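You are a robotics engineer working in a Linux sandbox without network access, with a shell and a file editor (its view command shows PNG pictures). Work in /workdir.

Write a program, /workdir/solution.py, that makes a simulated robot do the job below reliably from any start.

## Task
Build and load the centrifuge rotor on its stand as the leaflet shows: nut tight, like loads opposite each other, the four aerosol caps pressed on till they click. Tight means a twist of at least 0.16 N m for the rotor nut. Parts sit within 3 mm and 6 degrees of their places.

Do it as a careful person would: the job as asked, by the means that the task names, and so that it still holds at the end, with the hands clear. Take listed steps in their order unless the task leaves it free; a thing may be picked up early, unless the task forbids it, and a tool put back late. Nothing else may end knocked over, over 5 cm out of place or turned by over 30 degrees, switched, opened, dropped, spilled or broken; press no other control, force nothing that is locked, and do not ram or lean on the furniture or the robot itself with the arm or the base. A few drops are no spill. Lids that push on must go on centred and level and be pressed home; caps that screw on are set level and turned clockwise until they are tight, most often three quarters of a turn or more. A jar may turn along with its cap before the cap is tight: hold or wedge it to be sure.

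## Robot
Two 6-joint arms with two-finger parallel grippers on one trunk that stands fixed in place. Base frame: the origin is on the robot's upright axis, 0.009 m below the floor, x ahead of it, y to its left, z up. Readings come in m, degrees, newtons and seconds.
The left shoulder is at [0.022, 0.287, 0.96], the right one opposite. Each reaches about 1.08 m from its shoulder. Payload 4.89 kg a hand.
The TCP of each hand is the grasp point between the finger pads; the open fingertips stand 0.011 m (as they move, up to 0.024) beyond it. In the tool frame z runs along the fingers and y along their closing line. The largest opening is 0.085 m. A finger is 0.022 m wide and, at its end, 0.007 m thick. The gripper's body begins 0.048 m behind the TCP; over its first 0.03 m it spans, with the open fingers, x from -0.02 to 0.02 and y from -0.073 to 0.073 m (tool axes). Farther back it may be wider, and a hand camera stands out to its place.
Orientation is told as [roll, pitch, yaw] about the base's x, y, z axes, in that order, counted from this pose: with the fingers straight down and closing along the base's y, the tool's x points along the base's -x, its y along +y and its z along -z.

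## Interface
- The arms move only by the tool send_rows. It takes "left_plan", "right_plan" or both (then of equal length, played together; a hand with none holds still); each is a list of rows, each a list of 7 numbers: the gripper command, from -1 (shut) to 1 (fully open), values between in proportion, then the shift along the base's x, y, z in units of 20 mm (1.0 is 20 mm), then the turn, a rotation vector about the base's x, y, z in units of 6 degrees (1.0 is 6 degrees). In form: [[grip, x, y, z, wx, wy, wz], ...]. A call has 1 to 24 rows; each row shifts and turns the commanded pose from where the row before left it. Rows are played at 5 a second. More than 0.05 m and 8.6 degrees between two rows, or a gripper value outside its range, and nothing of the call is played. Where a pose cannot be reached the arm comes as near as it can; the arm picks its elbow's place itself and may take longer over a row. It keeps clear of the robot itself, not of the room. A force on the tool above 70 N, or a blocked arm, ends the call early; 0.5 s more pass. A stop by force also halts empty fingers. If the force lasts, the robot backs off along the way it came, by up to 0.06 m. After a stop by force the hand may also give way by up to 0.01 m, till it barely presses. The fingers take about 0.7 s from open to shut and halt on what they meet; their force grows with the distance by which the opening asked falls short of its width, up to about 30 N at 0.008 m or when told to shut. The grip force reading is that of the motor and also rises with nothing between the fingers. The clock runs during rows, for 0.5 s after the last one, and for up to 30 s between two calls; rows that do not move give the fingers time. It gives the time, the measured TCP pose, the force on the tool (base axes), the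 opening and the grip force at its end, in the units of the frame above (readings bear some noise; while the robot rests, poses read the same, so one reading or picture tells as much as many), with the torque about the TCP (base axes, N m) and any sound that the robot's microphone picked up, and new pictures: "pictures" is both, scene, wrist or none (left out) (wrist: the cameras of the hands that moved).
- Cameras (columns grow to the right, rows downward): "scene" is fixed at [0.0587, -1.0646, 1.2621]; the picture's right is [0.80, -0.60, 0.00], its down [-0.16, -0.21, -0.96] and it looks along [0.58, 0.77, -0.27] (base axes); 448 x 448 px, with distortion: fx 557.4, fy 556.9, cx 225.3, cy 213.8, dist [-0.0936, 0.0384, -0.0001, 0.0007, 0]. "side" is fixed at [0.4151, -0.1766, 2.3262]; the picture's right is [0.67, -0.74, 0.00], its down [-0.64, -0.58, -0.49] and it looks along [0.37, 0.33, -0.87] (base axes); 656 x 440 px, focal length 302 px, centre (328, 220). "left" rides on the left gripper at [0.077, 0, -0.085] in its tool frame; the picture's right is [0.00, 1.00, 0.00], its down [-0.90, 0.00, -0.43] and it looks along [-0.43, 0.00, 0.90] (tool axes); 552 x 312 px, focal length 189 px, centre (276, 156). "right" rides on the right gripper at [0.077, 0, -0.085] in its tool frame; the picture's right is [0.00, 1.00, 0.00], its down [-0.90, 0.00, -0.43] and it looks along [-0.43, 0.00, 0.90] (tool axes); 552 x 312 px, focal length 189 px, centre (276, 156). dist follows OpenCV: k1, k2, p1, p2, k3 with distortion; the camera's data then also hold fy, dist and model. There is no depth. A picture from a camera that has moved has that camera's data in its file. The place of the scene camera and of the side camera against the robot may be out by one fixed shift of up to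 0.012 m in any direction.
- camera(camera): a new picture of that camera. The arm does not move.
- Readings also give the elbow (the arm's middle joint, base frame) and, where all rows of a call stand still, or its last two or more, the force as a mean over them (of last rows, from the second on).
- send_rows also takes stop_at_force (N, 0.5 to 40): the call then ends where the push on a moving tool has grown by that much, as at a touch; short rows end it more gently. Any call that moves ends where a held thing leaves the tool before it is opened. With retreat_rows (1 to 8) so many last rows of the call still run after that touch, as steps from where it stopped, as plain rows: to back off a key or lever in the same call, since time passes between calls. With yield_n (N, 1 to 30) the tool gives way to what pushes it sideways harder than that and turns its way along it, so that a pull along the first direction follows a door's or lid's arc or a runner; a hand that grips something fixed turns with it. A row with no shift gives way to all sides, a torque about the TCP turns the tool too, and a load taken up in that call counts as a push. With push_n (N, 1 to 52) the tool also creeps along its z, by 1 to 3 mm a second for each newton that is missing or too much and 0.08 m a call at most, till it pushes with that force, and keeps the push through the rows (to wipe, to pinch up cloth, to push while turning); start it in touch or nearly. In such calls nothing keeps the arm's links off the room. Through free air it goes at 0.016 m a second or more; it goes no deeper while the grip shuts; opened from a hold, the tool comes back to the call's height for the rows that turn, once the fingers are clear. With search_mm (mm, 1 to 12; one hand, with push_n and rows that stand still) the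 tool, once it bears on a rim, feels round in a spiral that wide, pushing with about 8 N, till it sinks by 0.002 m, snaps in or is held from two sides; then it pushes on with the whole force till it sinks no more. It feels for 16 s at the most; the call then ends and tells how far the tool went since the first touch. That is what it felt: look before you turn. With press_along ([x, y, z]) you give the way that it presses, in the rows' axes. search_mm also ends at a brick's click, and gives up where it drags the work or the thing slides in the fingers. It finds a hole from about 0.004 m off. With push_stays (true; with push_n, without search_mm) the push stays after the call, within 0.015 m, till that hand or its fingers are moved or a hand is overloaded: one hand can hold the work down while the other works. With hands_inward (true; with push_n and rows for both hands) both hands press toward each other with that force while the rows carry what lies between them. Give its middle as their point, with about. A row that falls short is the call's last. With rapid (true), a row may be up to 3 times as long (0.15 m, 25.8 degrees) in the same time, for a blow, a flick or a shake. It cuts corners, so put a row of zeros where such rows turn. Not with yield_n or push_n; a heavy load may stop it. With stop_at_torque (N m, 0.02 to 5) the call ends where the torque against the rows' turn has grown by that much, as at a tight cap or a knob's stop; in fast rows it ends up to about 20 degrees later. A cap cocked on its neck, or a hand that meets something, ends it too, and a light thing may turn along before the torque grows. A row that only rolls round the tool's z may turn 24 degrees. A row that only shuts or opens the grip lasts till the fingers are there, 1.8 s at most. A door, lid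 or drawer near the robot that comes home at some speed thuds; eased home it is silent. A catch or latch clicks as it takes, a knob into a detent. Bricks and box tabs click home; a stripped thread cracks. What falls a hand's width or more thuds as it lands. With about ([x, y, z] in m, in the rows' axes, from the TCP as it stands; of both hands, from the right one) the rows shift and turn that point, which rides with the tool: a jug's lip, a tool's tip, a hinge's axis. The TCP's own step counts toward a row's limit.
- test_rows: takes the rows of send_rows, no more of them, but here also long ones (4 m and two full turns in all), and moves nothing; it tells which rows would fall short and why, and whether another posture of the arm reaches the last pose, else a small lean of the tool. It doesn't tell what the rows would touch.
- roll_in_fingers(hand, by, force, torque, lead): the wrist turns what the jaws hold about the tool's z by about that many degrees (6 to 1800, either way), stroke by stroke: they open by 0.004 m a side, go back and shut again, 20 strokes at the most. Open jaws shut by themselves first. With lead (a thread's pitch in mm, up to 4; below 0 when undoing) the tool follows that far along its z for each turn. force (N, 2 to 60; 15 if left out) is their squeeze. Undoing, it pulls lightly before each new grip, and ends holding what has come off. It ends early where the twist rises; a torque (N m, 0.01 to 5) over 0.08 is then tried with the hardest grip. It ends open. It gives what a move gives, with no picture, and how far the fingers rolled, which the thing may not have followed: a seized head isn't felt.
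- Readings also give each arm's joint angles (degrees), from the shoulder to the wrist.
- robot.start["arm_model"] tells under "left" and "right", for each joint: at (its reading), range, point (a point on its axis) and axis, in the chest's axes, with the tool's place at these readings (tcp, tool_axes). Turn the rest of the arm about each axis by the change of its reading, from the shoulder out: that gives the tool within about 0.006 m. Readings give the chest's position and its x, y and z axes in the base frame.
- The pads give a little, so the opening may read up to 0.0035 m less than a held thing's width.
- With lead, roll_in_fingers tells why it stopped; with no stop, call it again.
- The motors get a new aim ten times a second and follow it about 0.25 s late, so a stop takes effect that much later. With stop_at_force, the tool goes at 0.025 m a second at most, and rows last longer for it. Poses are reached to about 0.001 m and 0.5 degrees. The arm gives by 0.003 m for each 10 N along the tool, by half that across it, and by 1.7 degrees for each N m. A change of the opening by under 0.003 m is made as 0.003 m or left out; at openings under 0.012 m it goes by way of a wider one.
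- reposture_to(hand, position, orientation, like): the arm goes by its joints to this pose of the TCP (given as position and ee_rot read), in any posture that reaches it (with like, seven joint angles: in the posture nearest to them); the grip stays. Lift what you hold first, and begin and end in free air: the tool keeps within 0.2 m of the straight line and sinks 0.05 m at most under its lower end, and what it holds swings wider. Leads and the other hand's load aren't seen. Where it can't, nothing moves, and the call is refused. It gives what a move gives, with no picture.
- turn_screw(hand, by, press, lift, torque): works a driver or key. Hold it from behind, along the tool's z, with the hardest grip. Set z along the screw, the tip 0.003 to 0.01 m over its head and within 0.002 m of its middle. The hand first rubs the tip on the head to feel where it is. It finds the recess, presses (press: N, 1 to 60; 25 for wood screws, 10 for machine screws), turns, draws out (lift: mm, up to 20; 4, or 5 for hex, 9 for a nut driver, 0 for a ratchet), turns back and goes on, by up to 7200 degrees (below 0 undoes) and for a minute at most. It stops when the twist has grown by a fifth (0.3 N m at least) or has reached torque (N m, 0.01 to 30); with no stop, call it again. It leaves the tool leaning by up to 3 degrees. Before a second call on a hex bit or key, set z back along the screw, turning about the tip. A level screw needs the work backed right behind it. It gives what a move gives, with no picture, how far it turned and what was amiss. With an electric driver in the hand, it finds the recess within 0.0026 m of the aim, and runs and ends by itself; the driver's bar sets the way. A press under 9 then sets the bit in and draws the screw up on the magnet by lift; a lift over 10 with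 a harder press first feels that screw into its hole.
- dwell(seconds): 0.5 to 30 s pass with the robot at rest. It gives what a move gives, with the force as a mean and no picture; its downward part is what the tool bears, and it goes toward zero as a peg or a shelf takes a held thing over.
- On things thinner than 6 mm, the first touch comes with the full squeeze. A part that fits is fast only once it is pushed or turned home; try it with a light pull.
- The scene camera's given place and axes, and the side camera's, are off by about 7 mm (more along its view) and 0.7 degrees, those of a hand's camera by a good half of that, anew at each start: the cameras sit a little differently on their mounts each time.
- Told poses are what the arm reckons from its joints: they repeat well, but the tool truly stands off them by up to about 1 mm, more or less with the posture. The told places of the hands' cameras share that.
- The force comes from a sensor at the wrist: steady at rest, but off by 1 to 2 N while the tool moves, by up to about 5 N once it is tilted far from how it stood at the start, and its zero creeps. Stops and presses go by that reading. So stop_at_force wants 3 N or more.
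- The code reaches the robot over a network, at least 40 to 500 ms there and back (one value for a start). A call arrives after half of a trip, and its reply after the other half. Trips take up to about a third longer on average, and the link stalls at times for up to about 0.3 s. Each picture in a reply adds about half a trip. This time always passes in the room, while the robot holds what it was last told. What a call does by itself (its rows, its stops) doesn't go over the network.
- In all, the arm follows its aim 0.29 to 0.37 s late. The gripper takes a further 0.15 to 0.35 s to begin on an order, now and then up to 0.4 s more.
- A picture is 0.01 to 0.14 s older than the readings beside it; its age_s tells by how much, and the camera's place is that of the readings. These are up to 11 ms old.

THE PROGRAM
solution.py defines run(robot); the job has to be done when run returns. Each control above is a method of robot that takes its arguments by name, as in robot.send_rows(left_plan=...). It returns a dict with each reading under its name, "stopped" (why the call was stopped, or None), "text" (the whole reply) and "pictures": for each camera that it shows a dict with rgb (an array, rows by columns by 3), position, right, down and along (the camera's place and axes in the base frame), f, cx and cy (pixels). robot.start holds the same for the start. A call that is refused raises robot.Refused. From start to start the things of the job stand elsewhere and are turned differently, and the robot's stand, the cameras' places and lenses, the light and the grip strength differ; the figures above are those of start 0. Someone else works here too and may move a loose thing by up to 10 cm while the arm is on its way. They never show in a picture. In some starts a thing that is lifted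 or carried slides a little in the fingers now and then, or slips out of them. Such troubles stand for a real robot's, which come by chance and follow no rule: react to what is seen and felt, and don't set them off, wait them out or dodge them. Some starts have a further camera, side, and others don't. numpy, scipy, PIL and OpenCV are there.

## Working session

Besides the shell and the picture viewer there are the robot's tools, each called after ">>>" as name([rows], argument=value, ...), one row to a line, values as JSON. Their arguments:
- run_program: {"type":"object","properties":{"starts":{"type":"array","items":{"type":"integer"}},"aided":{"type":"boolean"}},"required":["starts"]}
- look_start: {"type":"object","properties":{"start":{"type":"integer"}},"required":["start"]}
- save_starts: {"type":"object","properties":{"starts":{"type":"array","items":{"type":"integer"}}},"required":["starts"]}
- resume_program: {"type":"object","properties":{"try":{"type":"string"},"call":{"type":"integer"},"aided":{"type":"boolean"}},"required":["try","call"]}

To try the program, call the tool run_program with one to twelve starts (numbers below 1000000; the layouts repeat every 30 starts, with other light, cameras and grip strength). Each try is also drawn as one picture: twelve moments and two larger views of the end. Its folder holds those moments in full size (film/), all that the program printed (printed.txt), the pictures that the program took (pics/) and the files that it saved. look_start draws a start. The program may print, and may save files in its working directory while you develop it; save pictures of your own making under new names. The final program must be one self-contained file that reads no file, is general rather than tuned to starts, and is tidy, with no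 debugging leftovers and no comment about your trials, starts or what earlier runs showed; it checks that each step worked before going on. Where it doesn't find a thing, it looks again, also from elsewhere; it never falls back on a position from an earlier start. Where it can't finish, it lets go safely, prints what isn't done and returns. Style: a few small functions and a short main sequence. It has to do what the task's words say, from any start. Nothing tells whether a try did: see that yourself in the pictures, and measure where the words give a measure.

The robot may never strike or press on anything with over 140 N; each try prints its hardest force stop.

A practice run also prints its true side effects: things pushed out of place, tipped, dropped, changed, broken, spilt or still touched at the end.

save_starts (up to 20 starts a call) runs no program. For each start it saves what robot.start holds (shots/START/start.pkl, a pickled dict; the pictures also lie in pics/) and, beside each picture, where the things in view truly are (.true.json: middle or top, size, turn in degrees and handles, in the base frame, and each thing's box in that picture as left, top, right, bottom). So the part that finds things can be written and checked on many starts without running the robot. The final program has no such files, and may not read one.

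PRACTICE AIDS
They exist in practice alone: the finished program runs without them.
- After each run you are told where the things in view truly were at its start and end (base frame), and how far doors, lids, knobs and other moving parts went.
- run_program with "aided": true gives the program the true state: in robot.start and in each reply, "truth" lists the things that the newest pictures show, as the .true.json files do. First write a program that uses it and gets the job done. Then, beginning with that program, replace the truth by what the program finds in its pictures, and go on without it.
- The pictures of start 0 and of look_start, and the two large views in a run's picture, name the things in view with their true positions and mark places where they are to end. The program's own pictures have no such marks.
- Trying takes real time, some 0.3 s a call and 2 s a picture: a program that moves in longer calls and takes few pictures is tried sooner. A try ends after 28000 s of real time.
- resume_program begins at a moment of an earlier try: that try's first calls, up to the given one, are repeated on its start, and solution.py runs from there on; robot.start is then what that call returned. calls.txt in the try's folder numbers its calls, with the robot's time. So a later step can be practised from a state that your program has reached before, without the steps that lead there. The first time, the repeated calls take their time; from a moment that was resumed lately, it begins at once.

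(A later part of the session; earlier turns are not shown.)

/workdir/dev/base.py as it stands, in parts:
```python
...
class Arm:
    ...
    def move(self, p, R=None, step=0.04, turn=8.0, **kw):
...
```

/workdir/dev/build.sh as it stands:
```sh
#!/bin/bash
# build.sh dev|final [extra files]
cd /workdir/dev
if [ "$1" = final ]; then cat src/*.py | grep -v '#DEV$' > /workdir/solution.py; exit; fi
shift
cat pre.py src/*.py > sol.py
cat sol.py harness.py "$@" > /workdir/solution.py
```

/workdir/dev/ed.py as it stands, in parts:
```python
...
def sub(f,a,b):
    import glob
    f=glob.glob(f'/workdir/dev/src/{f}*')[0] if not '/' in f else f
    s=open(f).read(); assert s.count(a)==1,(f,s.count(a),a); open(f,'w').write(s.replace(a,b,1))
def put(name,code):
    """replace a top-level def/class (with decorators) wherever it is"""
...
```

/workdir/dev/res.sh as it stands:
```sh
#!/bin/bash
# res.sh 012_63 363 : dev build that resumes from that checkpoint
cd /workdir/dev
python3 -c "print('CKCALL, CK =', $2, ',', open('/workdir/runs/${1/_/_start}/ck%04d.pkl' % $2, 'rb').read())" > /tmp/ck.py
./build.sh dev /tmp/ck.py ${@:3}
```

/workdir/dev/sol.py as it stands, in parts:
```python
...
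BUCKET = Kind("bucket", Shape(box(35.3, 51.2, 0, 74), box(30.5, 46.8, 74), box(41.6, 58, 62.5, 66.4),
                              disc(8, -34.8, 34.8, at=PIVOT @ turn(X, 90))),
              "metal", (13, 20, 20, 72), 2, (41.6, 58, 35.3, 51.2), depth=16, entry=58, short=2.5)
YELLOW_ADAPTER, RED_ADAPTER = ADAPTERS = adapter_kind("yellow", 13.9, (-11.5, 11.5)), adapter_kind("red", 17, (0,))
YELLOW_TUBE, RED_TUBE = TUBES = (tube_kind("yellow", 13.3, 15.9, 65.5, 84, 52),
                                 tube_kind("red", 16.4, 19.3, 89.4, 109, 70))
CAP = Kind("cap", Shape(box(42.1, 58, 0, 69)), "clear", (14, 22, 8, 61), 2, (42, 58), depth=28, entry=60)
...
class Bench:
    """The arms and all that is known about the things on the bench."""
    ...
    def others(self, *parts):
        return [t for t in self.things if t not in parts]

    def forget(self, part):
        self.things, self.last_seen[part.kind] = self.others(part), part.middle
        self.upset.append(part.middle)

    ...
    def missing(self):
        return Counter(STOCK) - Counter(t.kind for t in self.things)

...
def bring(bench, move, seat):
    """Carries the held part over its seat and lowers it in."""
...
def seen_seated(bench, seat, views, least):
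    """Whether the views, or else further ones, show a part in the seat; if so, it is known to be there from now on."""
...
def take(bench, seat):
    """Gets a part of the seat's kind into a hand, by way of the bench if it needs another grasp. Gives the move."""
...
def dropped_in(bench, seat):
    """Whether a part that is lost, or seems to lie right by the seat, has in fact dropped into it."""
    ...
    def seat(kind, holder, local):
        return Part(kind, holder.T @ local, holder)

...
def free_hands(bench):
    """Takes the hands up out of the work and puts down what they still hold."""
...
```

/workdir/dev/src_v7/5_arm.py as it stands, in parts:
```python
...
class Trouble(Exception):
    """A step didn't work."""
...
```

View /tmp/end.png

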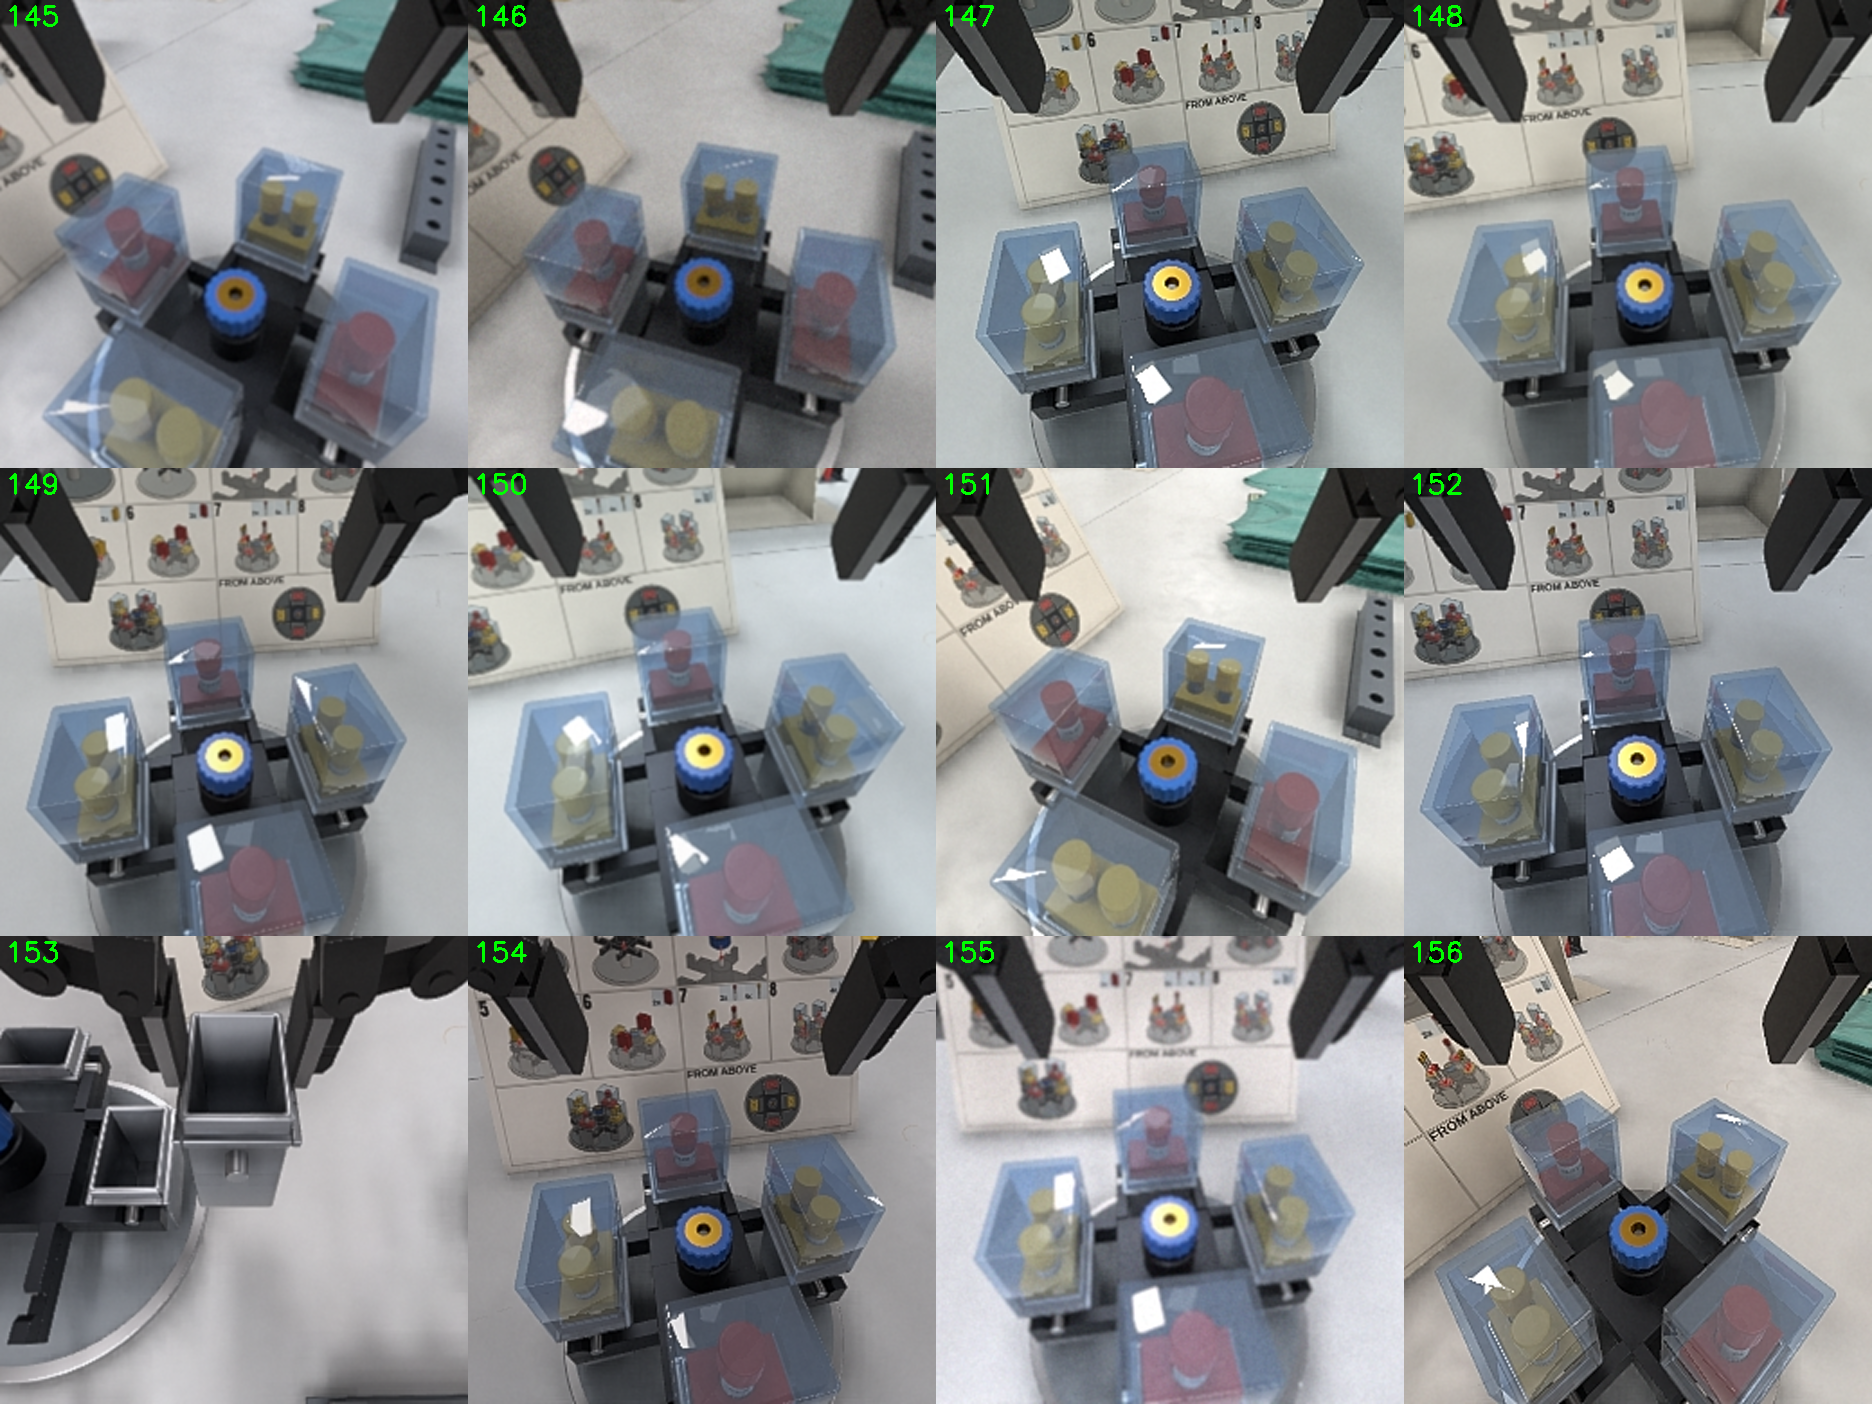

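```bash
cd /workdir/dev; python3 - <<'EOF'
from ed import sub, put
put('dropped_in', '')
sub('9_', '''    if seat not in bench.things and not dropped_in(bench, seat):
        place(bench, seat)''', '''    if seat not in bench.things:
        place(bench, seat)''')
sub('8_', '''    move = take(bench, seat)
    bring(bench, move, seat)
    bench.things = [*bench.others(move.part), seat]
''', '''    move = take(bench, seat)
    bench.aimed_at = seat
    bring(bench, move, seat)
    bench.things, bench.aimed_at = [*bench.others(move.part), seat], None
''')
sub('7_', '''        self.upset, self.last_seen = [], {}''', '''        self.upset, self.last_seen, self.aimed_at = [], {}, None''')
sub('9_', '''    """Frees the hands, looks again where things went wrong and finds what is missing."""
    free_hands(bench)
''', '''    """Frees the hands and looks for what is missing: in its seat, where things went wrong, then all over."""
    free_hands(bench)
    seat, bench.aimed_at = bench.aimed_at, None
    if seat and seat.kind in bench.missing():
        seen_seated(bench, seat, [], 0.5)
''')
EOF
cat > x_seat.py <<'EOF'
_place, DONE = place, set()
def place(bench, seat):
    _place(bench, seat)
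    if seat.kind not in DONE and seat.kind in (BUCKET, RED_ADAPTER, YELLOW_TUBE, CAP):
        DONE.add(seat.kind); bench.forget(seat); bench.aimed_at = seat; raise Trouble("TEST: forgot the " + seat.kind.name)
Bench.aimed_at = None
EOF
cat harness.py | head -70; cat src/5_arm.py;  ./res.sh 028_133 130 x_seat.py
```

```text
class Logged:
    SKIP = ("left joints allow", "right joints allow", "time", "left_", "right_", "chest", "stopped")
    def __init__(s, robot): s._r = robot; s.start = robot.start; s.Refused = robot.Refused; s.seen = set()
    def __getattr__(s, name):
        def call(**kw):
            CALLS[0] += 1
            r = getattr(s._r, name)(**kw); CLOCK[0] = r.get("time", CLOCK[0])
            rec = dict(r); rec["pictures"] = {k: {a: b for a, b in p.items() if a != "rgb"} for k, p in r.get("pictures", {}).items()}
            with open("replies.pkl", "ab") as f: pickle.dump((name, kw, rec), f)
            if name != "camera":
                h = "left" if "left_plan" in kw or kw.get("hand") == "left" else "right"
                rows = kw.get(h + "_plan", []); opts = {k: v for k, v in kw.items() if not k.endswith("_plan")}
                extra = [l for l in r["text"].split("\n") if l.strip() and not l.startswith(s.SKIP) and (l not in s.seen or "so far" not in l)]
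                s.seen.update(extra)
                note(f"  #{CALLS[0]} {h[0]}{len(rows)}", opts or "", np.array(r[h + "_position"]), r[h + "_ee_rot"], "F", r[h + "_force"], "M", r[h + "_moment"], "o", r[h + "_opening"], r[h + "_grasp_force"], "STOP " + r["stopped"].split(";")[0][11:].replace("the force on the tool changed by as much as was asked", "touch") if r["stopped"] else "", *extra)
            if os.path.exists("/workdir/dev/ABORT"): raise SystemExit("aborted")
            return r
        return call


SEATS = []
_survey, _list_seats, _fetch, _install, _level, _recover = survey, list_seats, fetch_early, install, level_buckets, recover
def survey(bench):
    SEATS[:] = restore(bench) or []
    if not SEATS: _survey(bench)
def list_seats(bench):
    SEATS[:] = SEATS or _list_seats(bench)
    return SEATS
def again(bench):
    if getattr(bench, "ckname", "") == "recover":
        bench.ckname = ""; raise Trouble("resumed")
def fetch_early(bench, seats):
    if seats[0] not in bench.things: again(bench); checkpoint(bench, seats, "fetch"); _fetch(bench, seats)
def install(bench, seat):
    if seat in bench.things and (seat.fast or seat.kind not in (NUT, CAP)): return
    again(bench); checkpoint(bench, SEATS, seat.kind.name); _install(bench, seat)
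def level_buckets(bench):
    again(bench); checkpoint(bench, SEATS, "level"); _level(bench)
def recover(bench):
    if SEATS: checkpoint(bench, SEATS, "recover")
    _recover(bench)
_run = run
def run(robot):
    import traceback
    LOG[0] = open("log.txt", "w"); CLOCK[0] = robot.start["time"]
    try: _run(Logged(robot))
    except BaseException:
        note(traceback.format_exc()); print(traceback.format_exc()[-300:])
    import resource
    note("END maxrss", resource.getrusage(resource.RUSAGE_SELF).ru_maxrss // 1024)
# ---------------------------------------------------------------- the arms

DOWN = turn(Y, 180)
FINGER_PLAY, WIDE = 0.011, 0.085
USUAL_BENCH_HEIGHT = 0.74  # where the calibration starts from
UPPER_ARM, FOREARM, WRIST_ASIDE, WRIST_LINK, HAND = 0.425, 0.392, 0.134, 0.1, 0.242
LOWEST, HIGHEST = np.array([-80, -40, 14, -50, 22, -170]), np.array([80, 100, 150, 260, 158, 170])


class Trouble(Exception):
    """A step didn't work."""


def bearing(force):
    """The options with which a move bears straight down with this force."""
    return {"push_n": float(np.clip(force, 1, 52)), "press_along": [0, 0, -1]}


class Arm:
    def __init__(self, robot, name):
        self.robot, self.name = robot, name
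        self.mirror = np.array([1, 1 if name == "left" else -1, 1])
        self.foot = np.add(robot.start["arm_model"][name]["point"][0], robot.start["chest position"])
        self.mount, self.origin, self.casts = np.eye(4), USUAL_BENCH_HEIGHT * Z, []
        self.heard, self.gripped, self.failed_poses = "", 0, []
        self.read(robot.start)
        self.aim, self.arrivals, self.wanted = self.told, 1, self.opening

    def read(self, reply):
        self.stopped, self.heard = reply["stopped"], self.heard + reply.get("heard", "")
        self.opening, self.squeeze = reply[self.name + "_opening"], reply[self.name + "_grasp_force"]
        self.force, self.moment = np.array(reply[self.name + "_force"]), np.array(reply[self.name + "_moment"])
        self.told = shift(reply[self.name + "_position"])
        self.told[:3, :3] = Rotation.from_euler("xyz", reply[self.name + "_ee_rot"], degrees=True).as_matrix()
        self.told = self.told @ DOWN

    @property
    def T(self):
        return shift(-self.origin) @ self.told

    @property
    def shoulder(self):
        return self.foot - self.origin

    def joints(self, poses):
        """Joint angles for tool poses, elbow up."""
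        x, z = poses[:, :3, 0] * self.mirror, poses[:, :3, 2] * self.mirror
        wrist = (poses[:, :3, 3] - self.shoulder) * self.mirror - HAND * z
        aside = np.arcsin(np.minimum(WRIST_ASIDE / norm(wrist[:, :2], axis=1), 1))
        heading = np.arctan2(wrist[:, 1], wrist[:, 0]) + aside
        out = np.c_[np.cos(heading), np.sin(heading), 0 * heading]
        across = np.cross(Z, out)
        link = unit(np.cross(z, across))
        far, high = dot(wrist - WRIST_LINK * link, out), (wrist - WRIST_LINK * link)[:, 2]
        stretch = (far ** 2 + high ** 2 - UPPER_ARM ** 2 - FOREARM ** 2) / (2 * UPPER_ARM * FOREARM)
        elbow, yaw = np.arccos(np.clip([stretch, -dot(z, across)], -1, 1))
        lean = np.arctan2(far, high) - np.arctan2(FOREARM * np.sin(elbow), UPPER_ARM + FOREARM * np.cos(elbow))
        pitch = lean + elbow + np.arctan2(link[:, 2], dot(link, out))
        roll = np.arctan2(dot(np.cross(link, x), z), -dot(link, x))
        return np.degrees(np.c_[-heading, lean, elbow, pitch, yaw, roll])

    def reaches(self, poses):
        q = self.joints(np.reshape(poses, (-1, 4, 4)))
        return ((q > LOWEST) & (q < HIGHEST)).all(1)

    def links(self, q):
        """Tool poses for joint angles, and for each some points along the wrist and forearm."""
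        swing, lean, elbow, pitch, yaw, roll = np.radians(q).T[..., None]
        out, across = np.cos(swing) * X - np.sin(swing) * Y, np.sin(swing) * X + np.cos(swing) * Y

        def towards(angle):
            return np.sin(angle) * out + np.cos(angle) * Z

        link, forearm = towards(lean + elbow - pitch + np.pi / 2), towards(lean + elbow)
        corner = UPPER_ARM * towards(lean) + FOREARM * forearm - WRIST_ASIDE * across
        z = -np.cos(yaw) * across + np.sin(yaw) * np.cross(across, link)
        x = -np.cos(roll) * link + np.sin(roll) * np.cross(z, link)
        points = [corner + d * link for d in (-0.025, 0.04)] + [corner + d * across for d in (0.06, 0.15)]
        points += [corner + 0.127 * across - d * forearm for d in (0, 0.07, 0.14, 0.21)]
        poses = np.tile(np.eye(4), (len(q), 1, 1))
        x, z = x * self.mirror, z * self.mirror
        tcp = (corner + WRIST_LINK * link) * self.mirror + HAND * z + self.shoulder
        poses[:, :3] = np.stack([x, np.cross(z, x), z, tcp], 2)
        return poses, np.stack(points, 1) * self.mirror + self.shoulder

    def send(self, steps, **options):
        """Plays steps (shift, turn in degrees) and keeps track of the commanded pose. True if all were played."""
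        grip = min(1, self.wanted / 0.0425 - 1)
        rows = [[float(v) for v in (grip, *(move / 0.02), *(spin / 6))] for move, spin in steps]
        try:
            self.read(self.robot.send_rows(**{self.name + "_plan": rows}, **options))
        except self.robot.Refused as refusal:
            raise Trouble(f"a move was refused: {refusal}") from refusal
        for move, spin in steps:
            self.move_aim(move, spin)
        move, spin = gap(self.aim, self.told)
        astray = self.stopped or "push_n" in options or norm(move) > 0.003
        self.arrivals = 0 if astray else min(self.arrivals + 1, 5)
        self.move_aim(move / max(self.arrivals, 1), spin / max(self.arrivals, 1))
        if self.opening < 0.7 * self.gripped or self.gripped and "left the tool" in (self.stopped or ""):
            self.gripped = 0
            raise Trouble("the part slipped out of the fingers")
        return not self.stopped

    def move_aim(self, move, spin):
        place = self.aim[:3, 3]
        self.aim = nudge([*(place + move), *np.radians(spin)]) @ shift(-place) @ self.aim

    def follow(self, poses, pace=0.04, **options):
        """Goes through the poses in straight lines. False if something stopped the arm."""
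        steps, last = [], shift(-self.origin) @ self.aim
        for pose in poses:
            move, spin = gap(last, pose)
            count = int(max(norm(move) / pace, norm(spin) / 8.4)) + 1
            steps, last = steps + count * [(move / count, spin / count)], pose
        return all(self.send(steps[i:i + 24], **options) for i in range(0, len(steps), 24))

    def stay(self, rows=1, **options):
        return self.send(rows * [(np.zeros(3), np.zeros(3))], **options)

    def push(self, force, rows=3, **options):
        self.stay(rows, **bearing(force), **options)

    def grip(self, width, more=0):
        self.wanted = 0
        self.stay()
        if not -0.0045 < self.opening - width < 0.0045 + more:
            raise Trouble("the fingers didn't close on the part")
        self.gripped = width

    def let_go(self):
        self.gripped, self.wanted = 0, max(self.opening, 0.005) + FINGER_PLAY
        self.stay()

    @contextmanager
    def trying(self, tool):
        """Notes the tool pose if what is tried there doesn't work, so that the next try is another."""
        self.failed_poses.append(tool)
        yield
        self.failed_poses.pop()

    def reluctance(self, tools):
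        return sum(2 * np.exp(-norm((tools - T) * [1, 1, 1, 30], axis=(1, 2)) ** 2) for T in self.failed_poses)

    def look(self):
        reply = self.robot.camera(camera=self.name)
        self.heard += reply.get("heard", "")
        return View(self, reply["pictures"][self.name])
```

>>> resume_program(try="028_start133", call=130)

```text
start 133: the program ran to its end; ended at 885 s after 327 calls; force stops 0; side effects: none; picture: runs/031_start133/film.png
truly, at the start (base frame, m): rotor stand middle [0.856, -0.032, 0.79], turned 171.0 degrees; rotor cross middle [0.88, -0.265, 0.758], turned -176.0 degrees; rotor bucket middle [0.886, 0.138, 0.772], turned -91.0 degrees; yellow tube adapter middle [0.782, 0.165, 0.777], turned -110.0 degrees; short yellow sample tube middle [0.667, -0.211, 0.781], turned -91.0 degrees; short yellow sample tube middle [0.666, -0.249, 0.781], turned -91.0 degrees; rotor bucket middle [0.812, 0.262, 0.772], turned 153.0 degrees; red tube adapter middle [0.973, 0.145, 0.777], turned 64.0 degrees; long red sample tube middle [0.665, -0.287, 0.794], turned -91.0 degrees; rotor bucket middle [0.621, 0.183, 0.772], turned 158.0 degrees; yellow tube adapter middle [0.898, 0.351, 0.777], turned -75.0 degrees; short yellow sample tube middle [0.664, -0.325, 0.781], turned -91.0 degrees; short yellow sample tube middle [0.663, -0.363, 0.781], turned -91.0 degrees; rotor bucket middle [0.796, 0.372, 0.772], turned -138.0 degrees; red tube adapter middle [0.683, 0.372, 0.777], turned -133.0 degrees; long red sample tube middle [0.662, -0.401, 0.794], turned -91.0 degrees
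truly, at the end (base frame, m): rotor stand middle [0.856, -0.032, 0.79], turned 171.0 degrees; rotor cross middle [0.857, -0.032, 0.808], turned 171.0 degrees; rotor bucket middle [0.868, 0.039, 0.786], turned -99.0 degrees; yellow tube adapter middle [0.868, 0.039, 0.795], turned -99.0 degrees; short yellow sample tube middle [0.88, 0.037, 0.827], turned -59.0 degrees; short yellow sample tube middle [0.857, 0.04, 0.827], turned -54.0 degrees; rotor bucket middle [0.785, -0.02, 0.786], turned 171.0 degrees; red tube adapter middle [0.785, -0.021, 0.795], turned -9.0 degrees; long red sample tube middle [0.928, -0.043, 0.821], turned -70.0 degrees; rotor bucket middle [0.927, -0.043, 0.786], turned 171.0 degrees; yellow tube adapter middle [0.845, -0.103, 0.795], turned -99.0 degrees; short yellow sample tube middle [0.856, -0.106, 0.827], turned -28.0 degrees; short yellow sample tube middle [0.833, -0.102, 0.827], turned -11.0 degrees; rotor bucket middle [0.845, -0.103, 0.786], turned -99.0 degrees; red tube adapter middle [0.927, -0.044, 0.795], turned 171.0 degrees; long red sample tube middle [0.787, -0.02, 0.821], turned -67.0 degrees
Done.
```

```bash
cd /workdir/dev; grep -n -E "TROUBLE|seated|snap" /workdir/runs/031_start133/log.txt | cut -c1-170 | head -50; grep -A14 "forgot the cap" /workdir/runs/031_start133/log.txt | cut -c1-200
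```

```text
22:343s cpu3 [6] seated bucket 0.872
23:343s cpu3 !! TROUBLE TEST: forgot the bucket
27:346s cpu3 [7] seated bucket 0.833
51:380s cpu5 [14] seated bucket 0.815
71:403s cpu7 [20] seated bucket 0.885
91:426s cpu8 [26] seated yellow adapter 0.983
111:452s cpu10 [32] seated yellow adapter 0.978
131:477s cpu11 [38] seated red adapter 0.916
132:477s cpu11 !! TROUBLE TEST: forgot the red adapter
136:480s cpu11 [39] seated red adapter 0.931
160:511s cpu13 [46] seated red adapter 0.922
181:540s cpu15 [52] seated red tube 0.862
203:575s cpu18 [58] seated yellow tube 0.766
204:575s cpu18 !! TROUBLE TEST: forgot the yellow tube
208:578s cpu18 [59] seated yellow tube 0.869
232:609s cpu20 [66] seated yellow tube 0.692
253:637s cpu22 [72] seated yellow tube 0.639
273:660s cpu24 [78] seated yellow tube 0.742
293:684s cpu26 [84] seated red tube 0.702
311:708s cpu27   #357 r4 {'push_n': 16.68, 'press_along': [0, 0, -1]} [926.1 -43.2 876.2] [0.1, -19.7, -8.9] F [-2.4, -2.0, 14.6] M [0.05, -0.01, 0.09] o 0.0588 34.9  hea
316:712s cpu28 [90] seated cap 0.83
317:712s cpu28 !! TROUBLE TEST: forgot the cap
321:716s cpu28 [91] seated cap 0.639
346:760s cpu30   #386 l4 {'push_n': 21.2, 'press_along': [0, 0, -1]} [870.1  45.8 877.4] [0.0, -41.7, -98.8] F [-2.8, -4.4, 19.9] M [0.54, 0.19, -0.02] o 0.0588 34.3  hea
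351:764s cpu30 [98] seated cap 0.599
370:796s cpu31   #404 r4 {'push_n': 16.88, 'press_along': [0, 0, -1]} [ 844.4 -113.2  874.8] [-0.3, -62.5, 81.6] F [-0.7, -1.4, 15.5] M [0.0, 0.16, 0.04] o 0.0588 34.9  h
375:800s cpu31 [104] seated cap 0.49
411:855s cpu35   #437 l4 {'push_n': 29.98, 'press_along': [0, 0, -1]} [780.9 -19.6 875.4] [0.3, -50.4, -9.3] F [-4.4, 1.0, 27.8] M [0.13, -0.25, 0.16] o 0.0588 34.5  hear
416:859s cpu35 [113] seated cap 0.618
712s cpu28 !! TROUBLE TEST: forgot the cap
712s cpu28 == checkpoint call 361 recover
714s cpu28   #362 r3  [935.8 -44.2 964.6] [-0.2, -19.3, -8.8] F [0.0, -0.8, -0.3] M [0.13, -0.07, 0.06] o 0.0696 0 
716s cpu28   #363 r8  [930.8 -41.7 974.6] [0.0, -22.6, 53.3] F [0.1, -1.0, 0.3] M [0.15, -0.01, 0.02] o 0.0852 0 
716s cpu28 [91] seated cap 0.639
718s cpu28   #365 r4  [910.8 -52.5 960.5] [0.2, -17.3, 23.3] F [-0.1, -0.9, -0.1] M [0.14, -0.04, 0.04] o 0.0852 0 
720s cpu28   #367 r7  [922.7 -62.8 960.8] [0.0, -17.6, 73.3] F [0.1, -0.6, 0.2] M [0.09, 0.02, 0.01] o 0.0852 0 
724s cpu28   #369 r13  [910.8 -35.6 960.2] [0.0, -17.3, -26.8] F [0.1, -0.1, -0.3] M [0.04, -0.05, 0.02] o 0.0852 0.1 
724s cpu28 [92] again []
724s cpu28 == checkpoint call 370 cap
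724s cpu28 plan cap 5.43 left (58, 40, 0) [705.1 189.7  21.1] [869.1  39.1  81.2] True
730s cpu28   #371 r23  [ 480.2 -520.2 1065.3] [0.2, -0.2, 0.0] F [0.6, -0.8, 0.1] M [0.13, 0.06, 0.0] o 0.0852 0.1 
733s cpu28   #372 l14  [710.7 264.8 805.7] [0.4, 49.9, 86.6] F [-1.6, -3.3, 1.1] M [0.47, -0.1, 0.15] o 0.0696 0 
733s cpu28 [93] pick cap [0.3 0.1 0. ] [  0.   0. 301.] 0.897
734s cpu28   #374 l1  [709.2 252.3 795.7] [0.2, 49.9, 86.5] F [-0.7, -3.2, 1.0] M [0.45, 0.01, 0.07] o 0.0696 0.1 
```

```bash
cd /workdir/dev; ./build.sh final; python3 lint.py; awk 'length>120' /workdir/solution.py | wc -l; grep -n -E "note\(|snap\(|DEV|open\(|pickle" /workdir/solution.py; wc /workdir/solution.py; sed -n 1,270p /workdir/solution.py
```

```text
undefined set() 1845
0
 1845 11593 89421 /workdir/solution.py
"""Builds and loads a swing-out centrifuge rotor.

The hand cameras find each part by fitting its edge model to their pictures. A small planner picks
hand, grasp and path, and sets a part down in between where one grasp won't do. Places are 4 x 4
poses in the bench frame: the base frame, raised so that the bench top is at z = 0.
"""
from collections import Counter, namedtuple
from contextlib import contextmanager, suppress
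from copy import copy
from functools import cached_property, lru_cache
from itertools import chain, product, zip_longest
from operator import itemgetter

import cv2
import numpy as np
from numpy.linalg import inv, norm
from scipy.spatial.transform import Rotation

X, Y, Z = np.eye(3)
MM = 0.001
FIRST = itemgetter(0)


# ---------------------------------------------------------------- geometry

def shift(p):
    T = np.eye(4)
    T[:3, 3] = p
    return T


def nudge(x):
    """Pose from a shift and a rotation vector."""
    T = shift(x[:3])
    T[:3, :3] = cv2.Rodrigues(np.array(x[3:6], float))[0]
    return T


def turn(axis, degrees):
    return nudge([0, 0, 0, *(axis * np.radians(degrees))])


def gap(A, B):
    """Shift and rotation vector (degrees) that take pose A to pose B."""
    return B[:3, 3] - A[:3, 3], Rotation.from_matrix(B[:3, :3] @ A[:3, :3].T).as_rotvec(degrees=True)


def apply(T, points):
    return points @ T[:3, :3].T + T[:3, 3]


def apply_each(poses, points):
    return points @ poses[:, :3, :3].transpose(0, 2, 1) + poses[:, None, :3, 3]


def unit(v):
    return v / (norm(v, axis=-1, keepdims=True) + 1e-12)


def dot(a, b):
    return (a * b).sum(-1)


def grid(*axes):
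    return np.stack(np.meshgrid(*axes, indexing="ij"), -1).reshape(-1, len(axes)).astype(float)


class Prism:
    """Convex prism (given in mm) as edge samples and bounding planes; without a top, a drawn line."""

    def __init__(self, outline, foot, top=None, at=np.eye(4)):
        a = np.c_[outline, np.zeros(len(outline))] * MM
        b, up = np.roll(a, -1, 0), np.tile(Z, (len(a), 1))
        side, low = unit(np.cross(b - a, Z)), foot * MM * Z
        self.solid = top is not None
        edges = [(a + low, b + low, up, up, True)]
        if self.solid:
            high = top * MM * Z
            edges = [(a + low, b + low, side, -up, True), (a + high, b + high, side, up, True),
                     (a + low, a + high, side, np.roll(side, 1, 0), len(a) < 9)]
            normals = np.r_[side, [Z, -Z]] @ at[:3, :3].T
            self.planes = np.c_[normals, np.r_[dot(side, a), high[2], -low[2]] + normals @ at[:3, 3]]
        rows = [(p + t * (q - p), unit(q - p), m, n, np.full(3, sharp))
                for *ends, sharp in edges for p, q, m, n in zip(*ends)
                for t in np.linspace(0, 1, 2 * int(norm(q - p) / 0.002 + 1) + 1)[1::2]]
        self.samples = np.array(rows)
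        self.samples[:, :4] = self.samples[:, :4] @ at[:3, :3].T
        self.samples[:, 0] += at[:3, 3]


def box(size_x, size_y, foot, top=None, x=0.0, y=0.0, **kw):
    corners = np.array([[-1, -1], [1, -1], [1, 1], [-1, 1]])
    return Prism(corners * [size_x / 2, size_y / 2] + [x, y], foot, top, **kw)


def disc(diameter, foot, top=None, y=0.0, **kw):
    n = 4 * round(3 + diameter / 12)
    t = np.arange(n) * 2 * np.pi / n
    radius = diameter / 2 / np.cos(np.pi / n) ** 0.7
    return Prism(radius * np.c_[np.cos(t), np.sin(t)] + [0, y], foot, top, **kw)


class Shape:
    """Union of prisms."""

    def __init__(self, *prisms):
        planes = [p.planes for p in prisms if p.solid]
        self.planes = np.concatenate(planes).astype(np.float32)
        self.firsts = np.cumsum([0] + [len(p) for p in planes[:-1]])
        samples = np.random.default_rng(0).permutation(np.concatenate([p.samples for p in prisms]))
        p, _, m, n, sharp = samples.transpose(1, 0, 2)
        filled = sum(self.distance(p + 2e-4 * d) < -1e-5 for d in (m + n, m - n, n - m))
        real = np.where(sharp[:, 0] > 0, filled % 2 == 0, filled == 0)
        self.points, self.tangents, self.face_a, self.face_b, sharp = samples[real].transpose(1, 0, 2)
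        self.sharp = sharp[:, 0] > 0
        self.centre = (p.min(0) + p.max(0)) / 2
        self.radius = norm(p - self.centre, axis=1).max()

    def heights(self, points):
        return points.astype(np.float32) @ self.planes[:, :3].T - self.planes[:, 3]

    def distance(self, points):
        return np.maximum.reduceat(self.heights(points), self.firsts, -1).min(-1)

    def hides(self, points, eye):
        """For each point, whether the shape lies between it and the eye."""
        ray = unit(points - eye)
        hidden = norm(self.centre - eye - ray * (ray @ (self.centre - eye))[:, None], axis=1) < self.radius
        if hidden.any():
            a, b = self.heights(points[hidden]) + 2e-4, self.heights(eye) + 2e-4
            t = a / np.where(a == b, 1e-9, a - b)
            enter = np.maximum.reduceat(np.where(a >= b, t, 0), self.firsts, 1)
            leave = np.minimum.reduceat(np.where(a < b, t, 1), self.firsts, 1)
            hidden[hidden] = (enter < leave).any(1)
        return hidden

    def facing(self, eye):
        """Indices of the samples on edges and outlines that are turned to the eye."""
        a, b = dot(eye - self.points, self.face_a) > 0, dot(eye - self.points, self.face_b) > 0
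        return np.flatnonzero(np.where(self.sharp, a | b, a ^ b))


# ---------------------------------------------------------------- the parts

class Kind:
    """A sort of part. Its frame has z up through its middle, with the origin at its foot.

    folds: order of its symmetry about z (0: round); paint: half widths and height range (mm) of the
    piece that has its colour; widths: across x and y at its top and, if they differ, lower down;
    depth: how far below its top the fingers reach; entry: how far above its seat it first meets the
    rotor; short: how far above its seat the fingers have to let it go.
    """

    def __init__(self, name, shape, colour, paint, folds, widths=(), depth=0, entry=0, short=0, foot=0):
        self.name, self.shape, self.colour, self.folds = name, shape, colour, folds
        self.widths, self.depth, self.entry, self.short = np.array(widths) * MM, depth * MM, entry * MM, short * MM
        self.height = 2 * shape.centre[2]
        x, y, low, high = np.array(paint) * MM
        self.paint = grid([-x, 0, x], [-y, 0, y], [low, (low + high) / 2, high])
        self.span = 0.007 + 0.6 * y
        self.upright = shift(foot * MM * Z)

    def resting(self, R):
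        """The pose in which it lies on the bench when turned by R, its middle over the origin."""
        middle = apply(R, self.shape.centre)
        return shift([-middle[0], -middle[1], -apply(R, self.shape.points)[:, 2].min()]) @ R

    @cached_property
    def rests(self):
        """The ways it can lie, the usual one first."""
        if self in (STAND, CROSS):
            return [self.upright]
        if self in TUBES:
            return [self.upright, self.resting(turn(Y, 89))]
        a, b = (87, 79) if self is BUCKET else (90, 90)
        flat, edge, over = (self.resting(R) for R in (turn(Y, a), turn(X, b), turn(Y, 180)))
        return [self.upright, flat, over] if self is NUT else [self.upright, flat, edge, over]


def cross_shape():
    outlines = ([(34.7, 0), (67.5, 0), (67.5, 18.4), (64.7, 22), (34.7, 22)],
                [(67.5, 0), (76.6, 0), (76.6, 11), (67.5, 11)],
                [(76.6, 0), (87.8, 0), (87.8, 22), (79.4, 22), (76.6, 18.4)])
    prongs = [Prism(outline, -3.7, 3.7, at=turn(Z, angle) @ shift(side * MM * Y) @ turn(X, 90))
              for angle, side, outline in product((0, 90, 180, 270), (-31, 31), outlines)]
    return Shape(disc(33.7, 22, 46), disc(8.2, 46), box(69.4, 69.4, 0, 22), *prongs)


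def adapter_kind(colour, bore, places):
    shape = Shape(box(28.7, 44.7, 2.7, 83), box(22, 38, 0, 2.7), *(disc(bore, 83, y=y) for y in places))
    return Kind(colour + " adapter", shape, colour, (11, 19, 8, 80), 2, (28.7, 44.7), depth=18, entry=69, short=7.5)


def tube_kind(colour, body, head, neck, length, entry):
    label, tip = length - 53.5, body / 3 + 2.5
    shape = Shape(disc(head, neck, length), disc(body, label, neck), disc(body, label + 14.1), disc(body, label + 28.3),
                  disc(body - 1.5, tip, label), disc(body / 3, 0, tip))
    paint = (head / 4, head / 4, neck + 4, length - 3)
    return Kind(colour + " tube", shape, colour, paint, 0, (head, head, body, body), depth=20, entry=entry, foot=4)


PIVOT = shift(52.3 * MM * Z)
SPINDLE = box(14, 14, 50, 63.2), disc(7.8, 63.2, 109.5)
DRIVE = Kind("drive", Shape(*SPINDLE), "grey", (0, 0, 0, 0), 4)
STAND = Kind("stand", Shape(disc(214.7, 0, 11), disc(200, 11, 13.4), disc(34, 13.4, 50), *SPINDLE),
             "grey", (62, 62, 11, 13), 4)
CROSS = Kind("cross", cross_shape(), "black", (27, 27, 8, 20), 4, (35, 35), depth=20, entry=60)
NUT = Kind("nut", Shape(disc(20, 0, 4), disc(32.5, 4, 20), disc(21.7, 20), disc(8, 20)), "blue", (9, 9, 6, 18), 0,
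           (33, 33), depth=16, entry=6)
BUCKET = Kind("bucket", Shape(box(35.3, 51.2, 0, 74), box(30.5, 46.8, 74), box(41.6, 58, 62.5, 66.4),
                              disc(8, -34.8, 34.8, at=PIVOT @ turn(X, 90))),
              "metal", (13, 20, 20, 72), 2, (41.6, 58, 35.3, 51.2), depth=16, entry=58, short=2.5)
YELLOW_ADAPTER, RED_ADAPTER = ADAPTERS = adapter_kind("yellow", 13.9, (-11.5, 11.5)), adapter_kind("red", 17, (0,))
YELLOW_TUBE, RED_TUBE = TUBES = (tube_kind("yellow", 13.3, 15.9, 65.5, 84, 52),
                                 tube_kind("red", 16.4, 19.3, 89.4, 109, 70))
CAP = Kind("cap", Shape(box(42.1, 58, 0, 69)), "clear", (14, 22, 8, 61), 2, (42, 58), depth=28, entry=60)
RACK = Kind("rack", Shape(box(250, 34, 0, 40)), "grey", (0, 0, 0, 0), 2)
PATCH = Kind("patch kept free", Shape(disc(120, 0, 40)), "grey", (0, 0, 0, 0), 0)
STOCK = {STAND: 1, CROSS: 1, YELLOW_ADAPTER: 2, RED_ADAPTER: 2, RED_TUBE: 2, YELLOW_TUBE: 4, NUT: 1, BUCKET: 4, CAP: 4}


class Part:
    """A thing and where it is; it moves along with its holder, a hand or another part."""

    def __init__(self, kind, T, holder=None):
        self.kind, self.shape, self.holder = kind, kind.shape, holder
        self.T = self.picked_at = T
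        self.fast, self.jolted, self.mouth_seen = False, False, 0

    @property
    def T(self):
        return self.holder.T @ self.local if self.holder else self.local

    @T.setter
    def T(self, T):
        self.local = inv(self.holder.T) @ T if self.holder else T

    @property
    def middle(self):
        return apply(self.T, self.shape.centre)

    @property
    def edges(self):
        return apply(self.T, self.shape.points)

    def distance(self, points):
        return self.shape.distance(apply(inv(self.T), points))

    def pass_to(self, holder):
        T, self.holder = self.T, holder
        self.T = T


def fingertip(opening):
    """How far beyond the TCP the fingers end."""
    return -0.031 + 0.055 * np.sqrt(1 - ((opening / 2 - 0.0052) / 0.057) ** 2)


@lru_cache(None)
def gripper_shape(opening_mm):
    """What of the gripper may block its camera's view, in the tool frame."""
    tip, half = fingertip(opening_mm * MM) / MM, opening_mm / 2
    finger = [(half, tip - 45), (half + 20, tip - 45), (half + 16, tip - 14), (half + 9, tip + 1), (half, tip + 1)]
    links = [(10, -100), (60, -100), (half + 32, tip - 46), (half + 4, tip - 44), (10, -62)]
    return Shape(box(42, 80, -140, -47), *(Prism(outline, -width, width, at=turn(Z, side) @ turn(X, 90))
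                                           for outline, width in ((finger, 12), (links, 20)) for side in (90, -90)))


# ---------------------------------------------------------------- pictures
```

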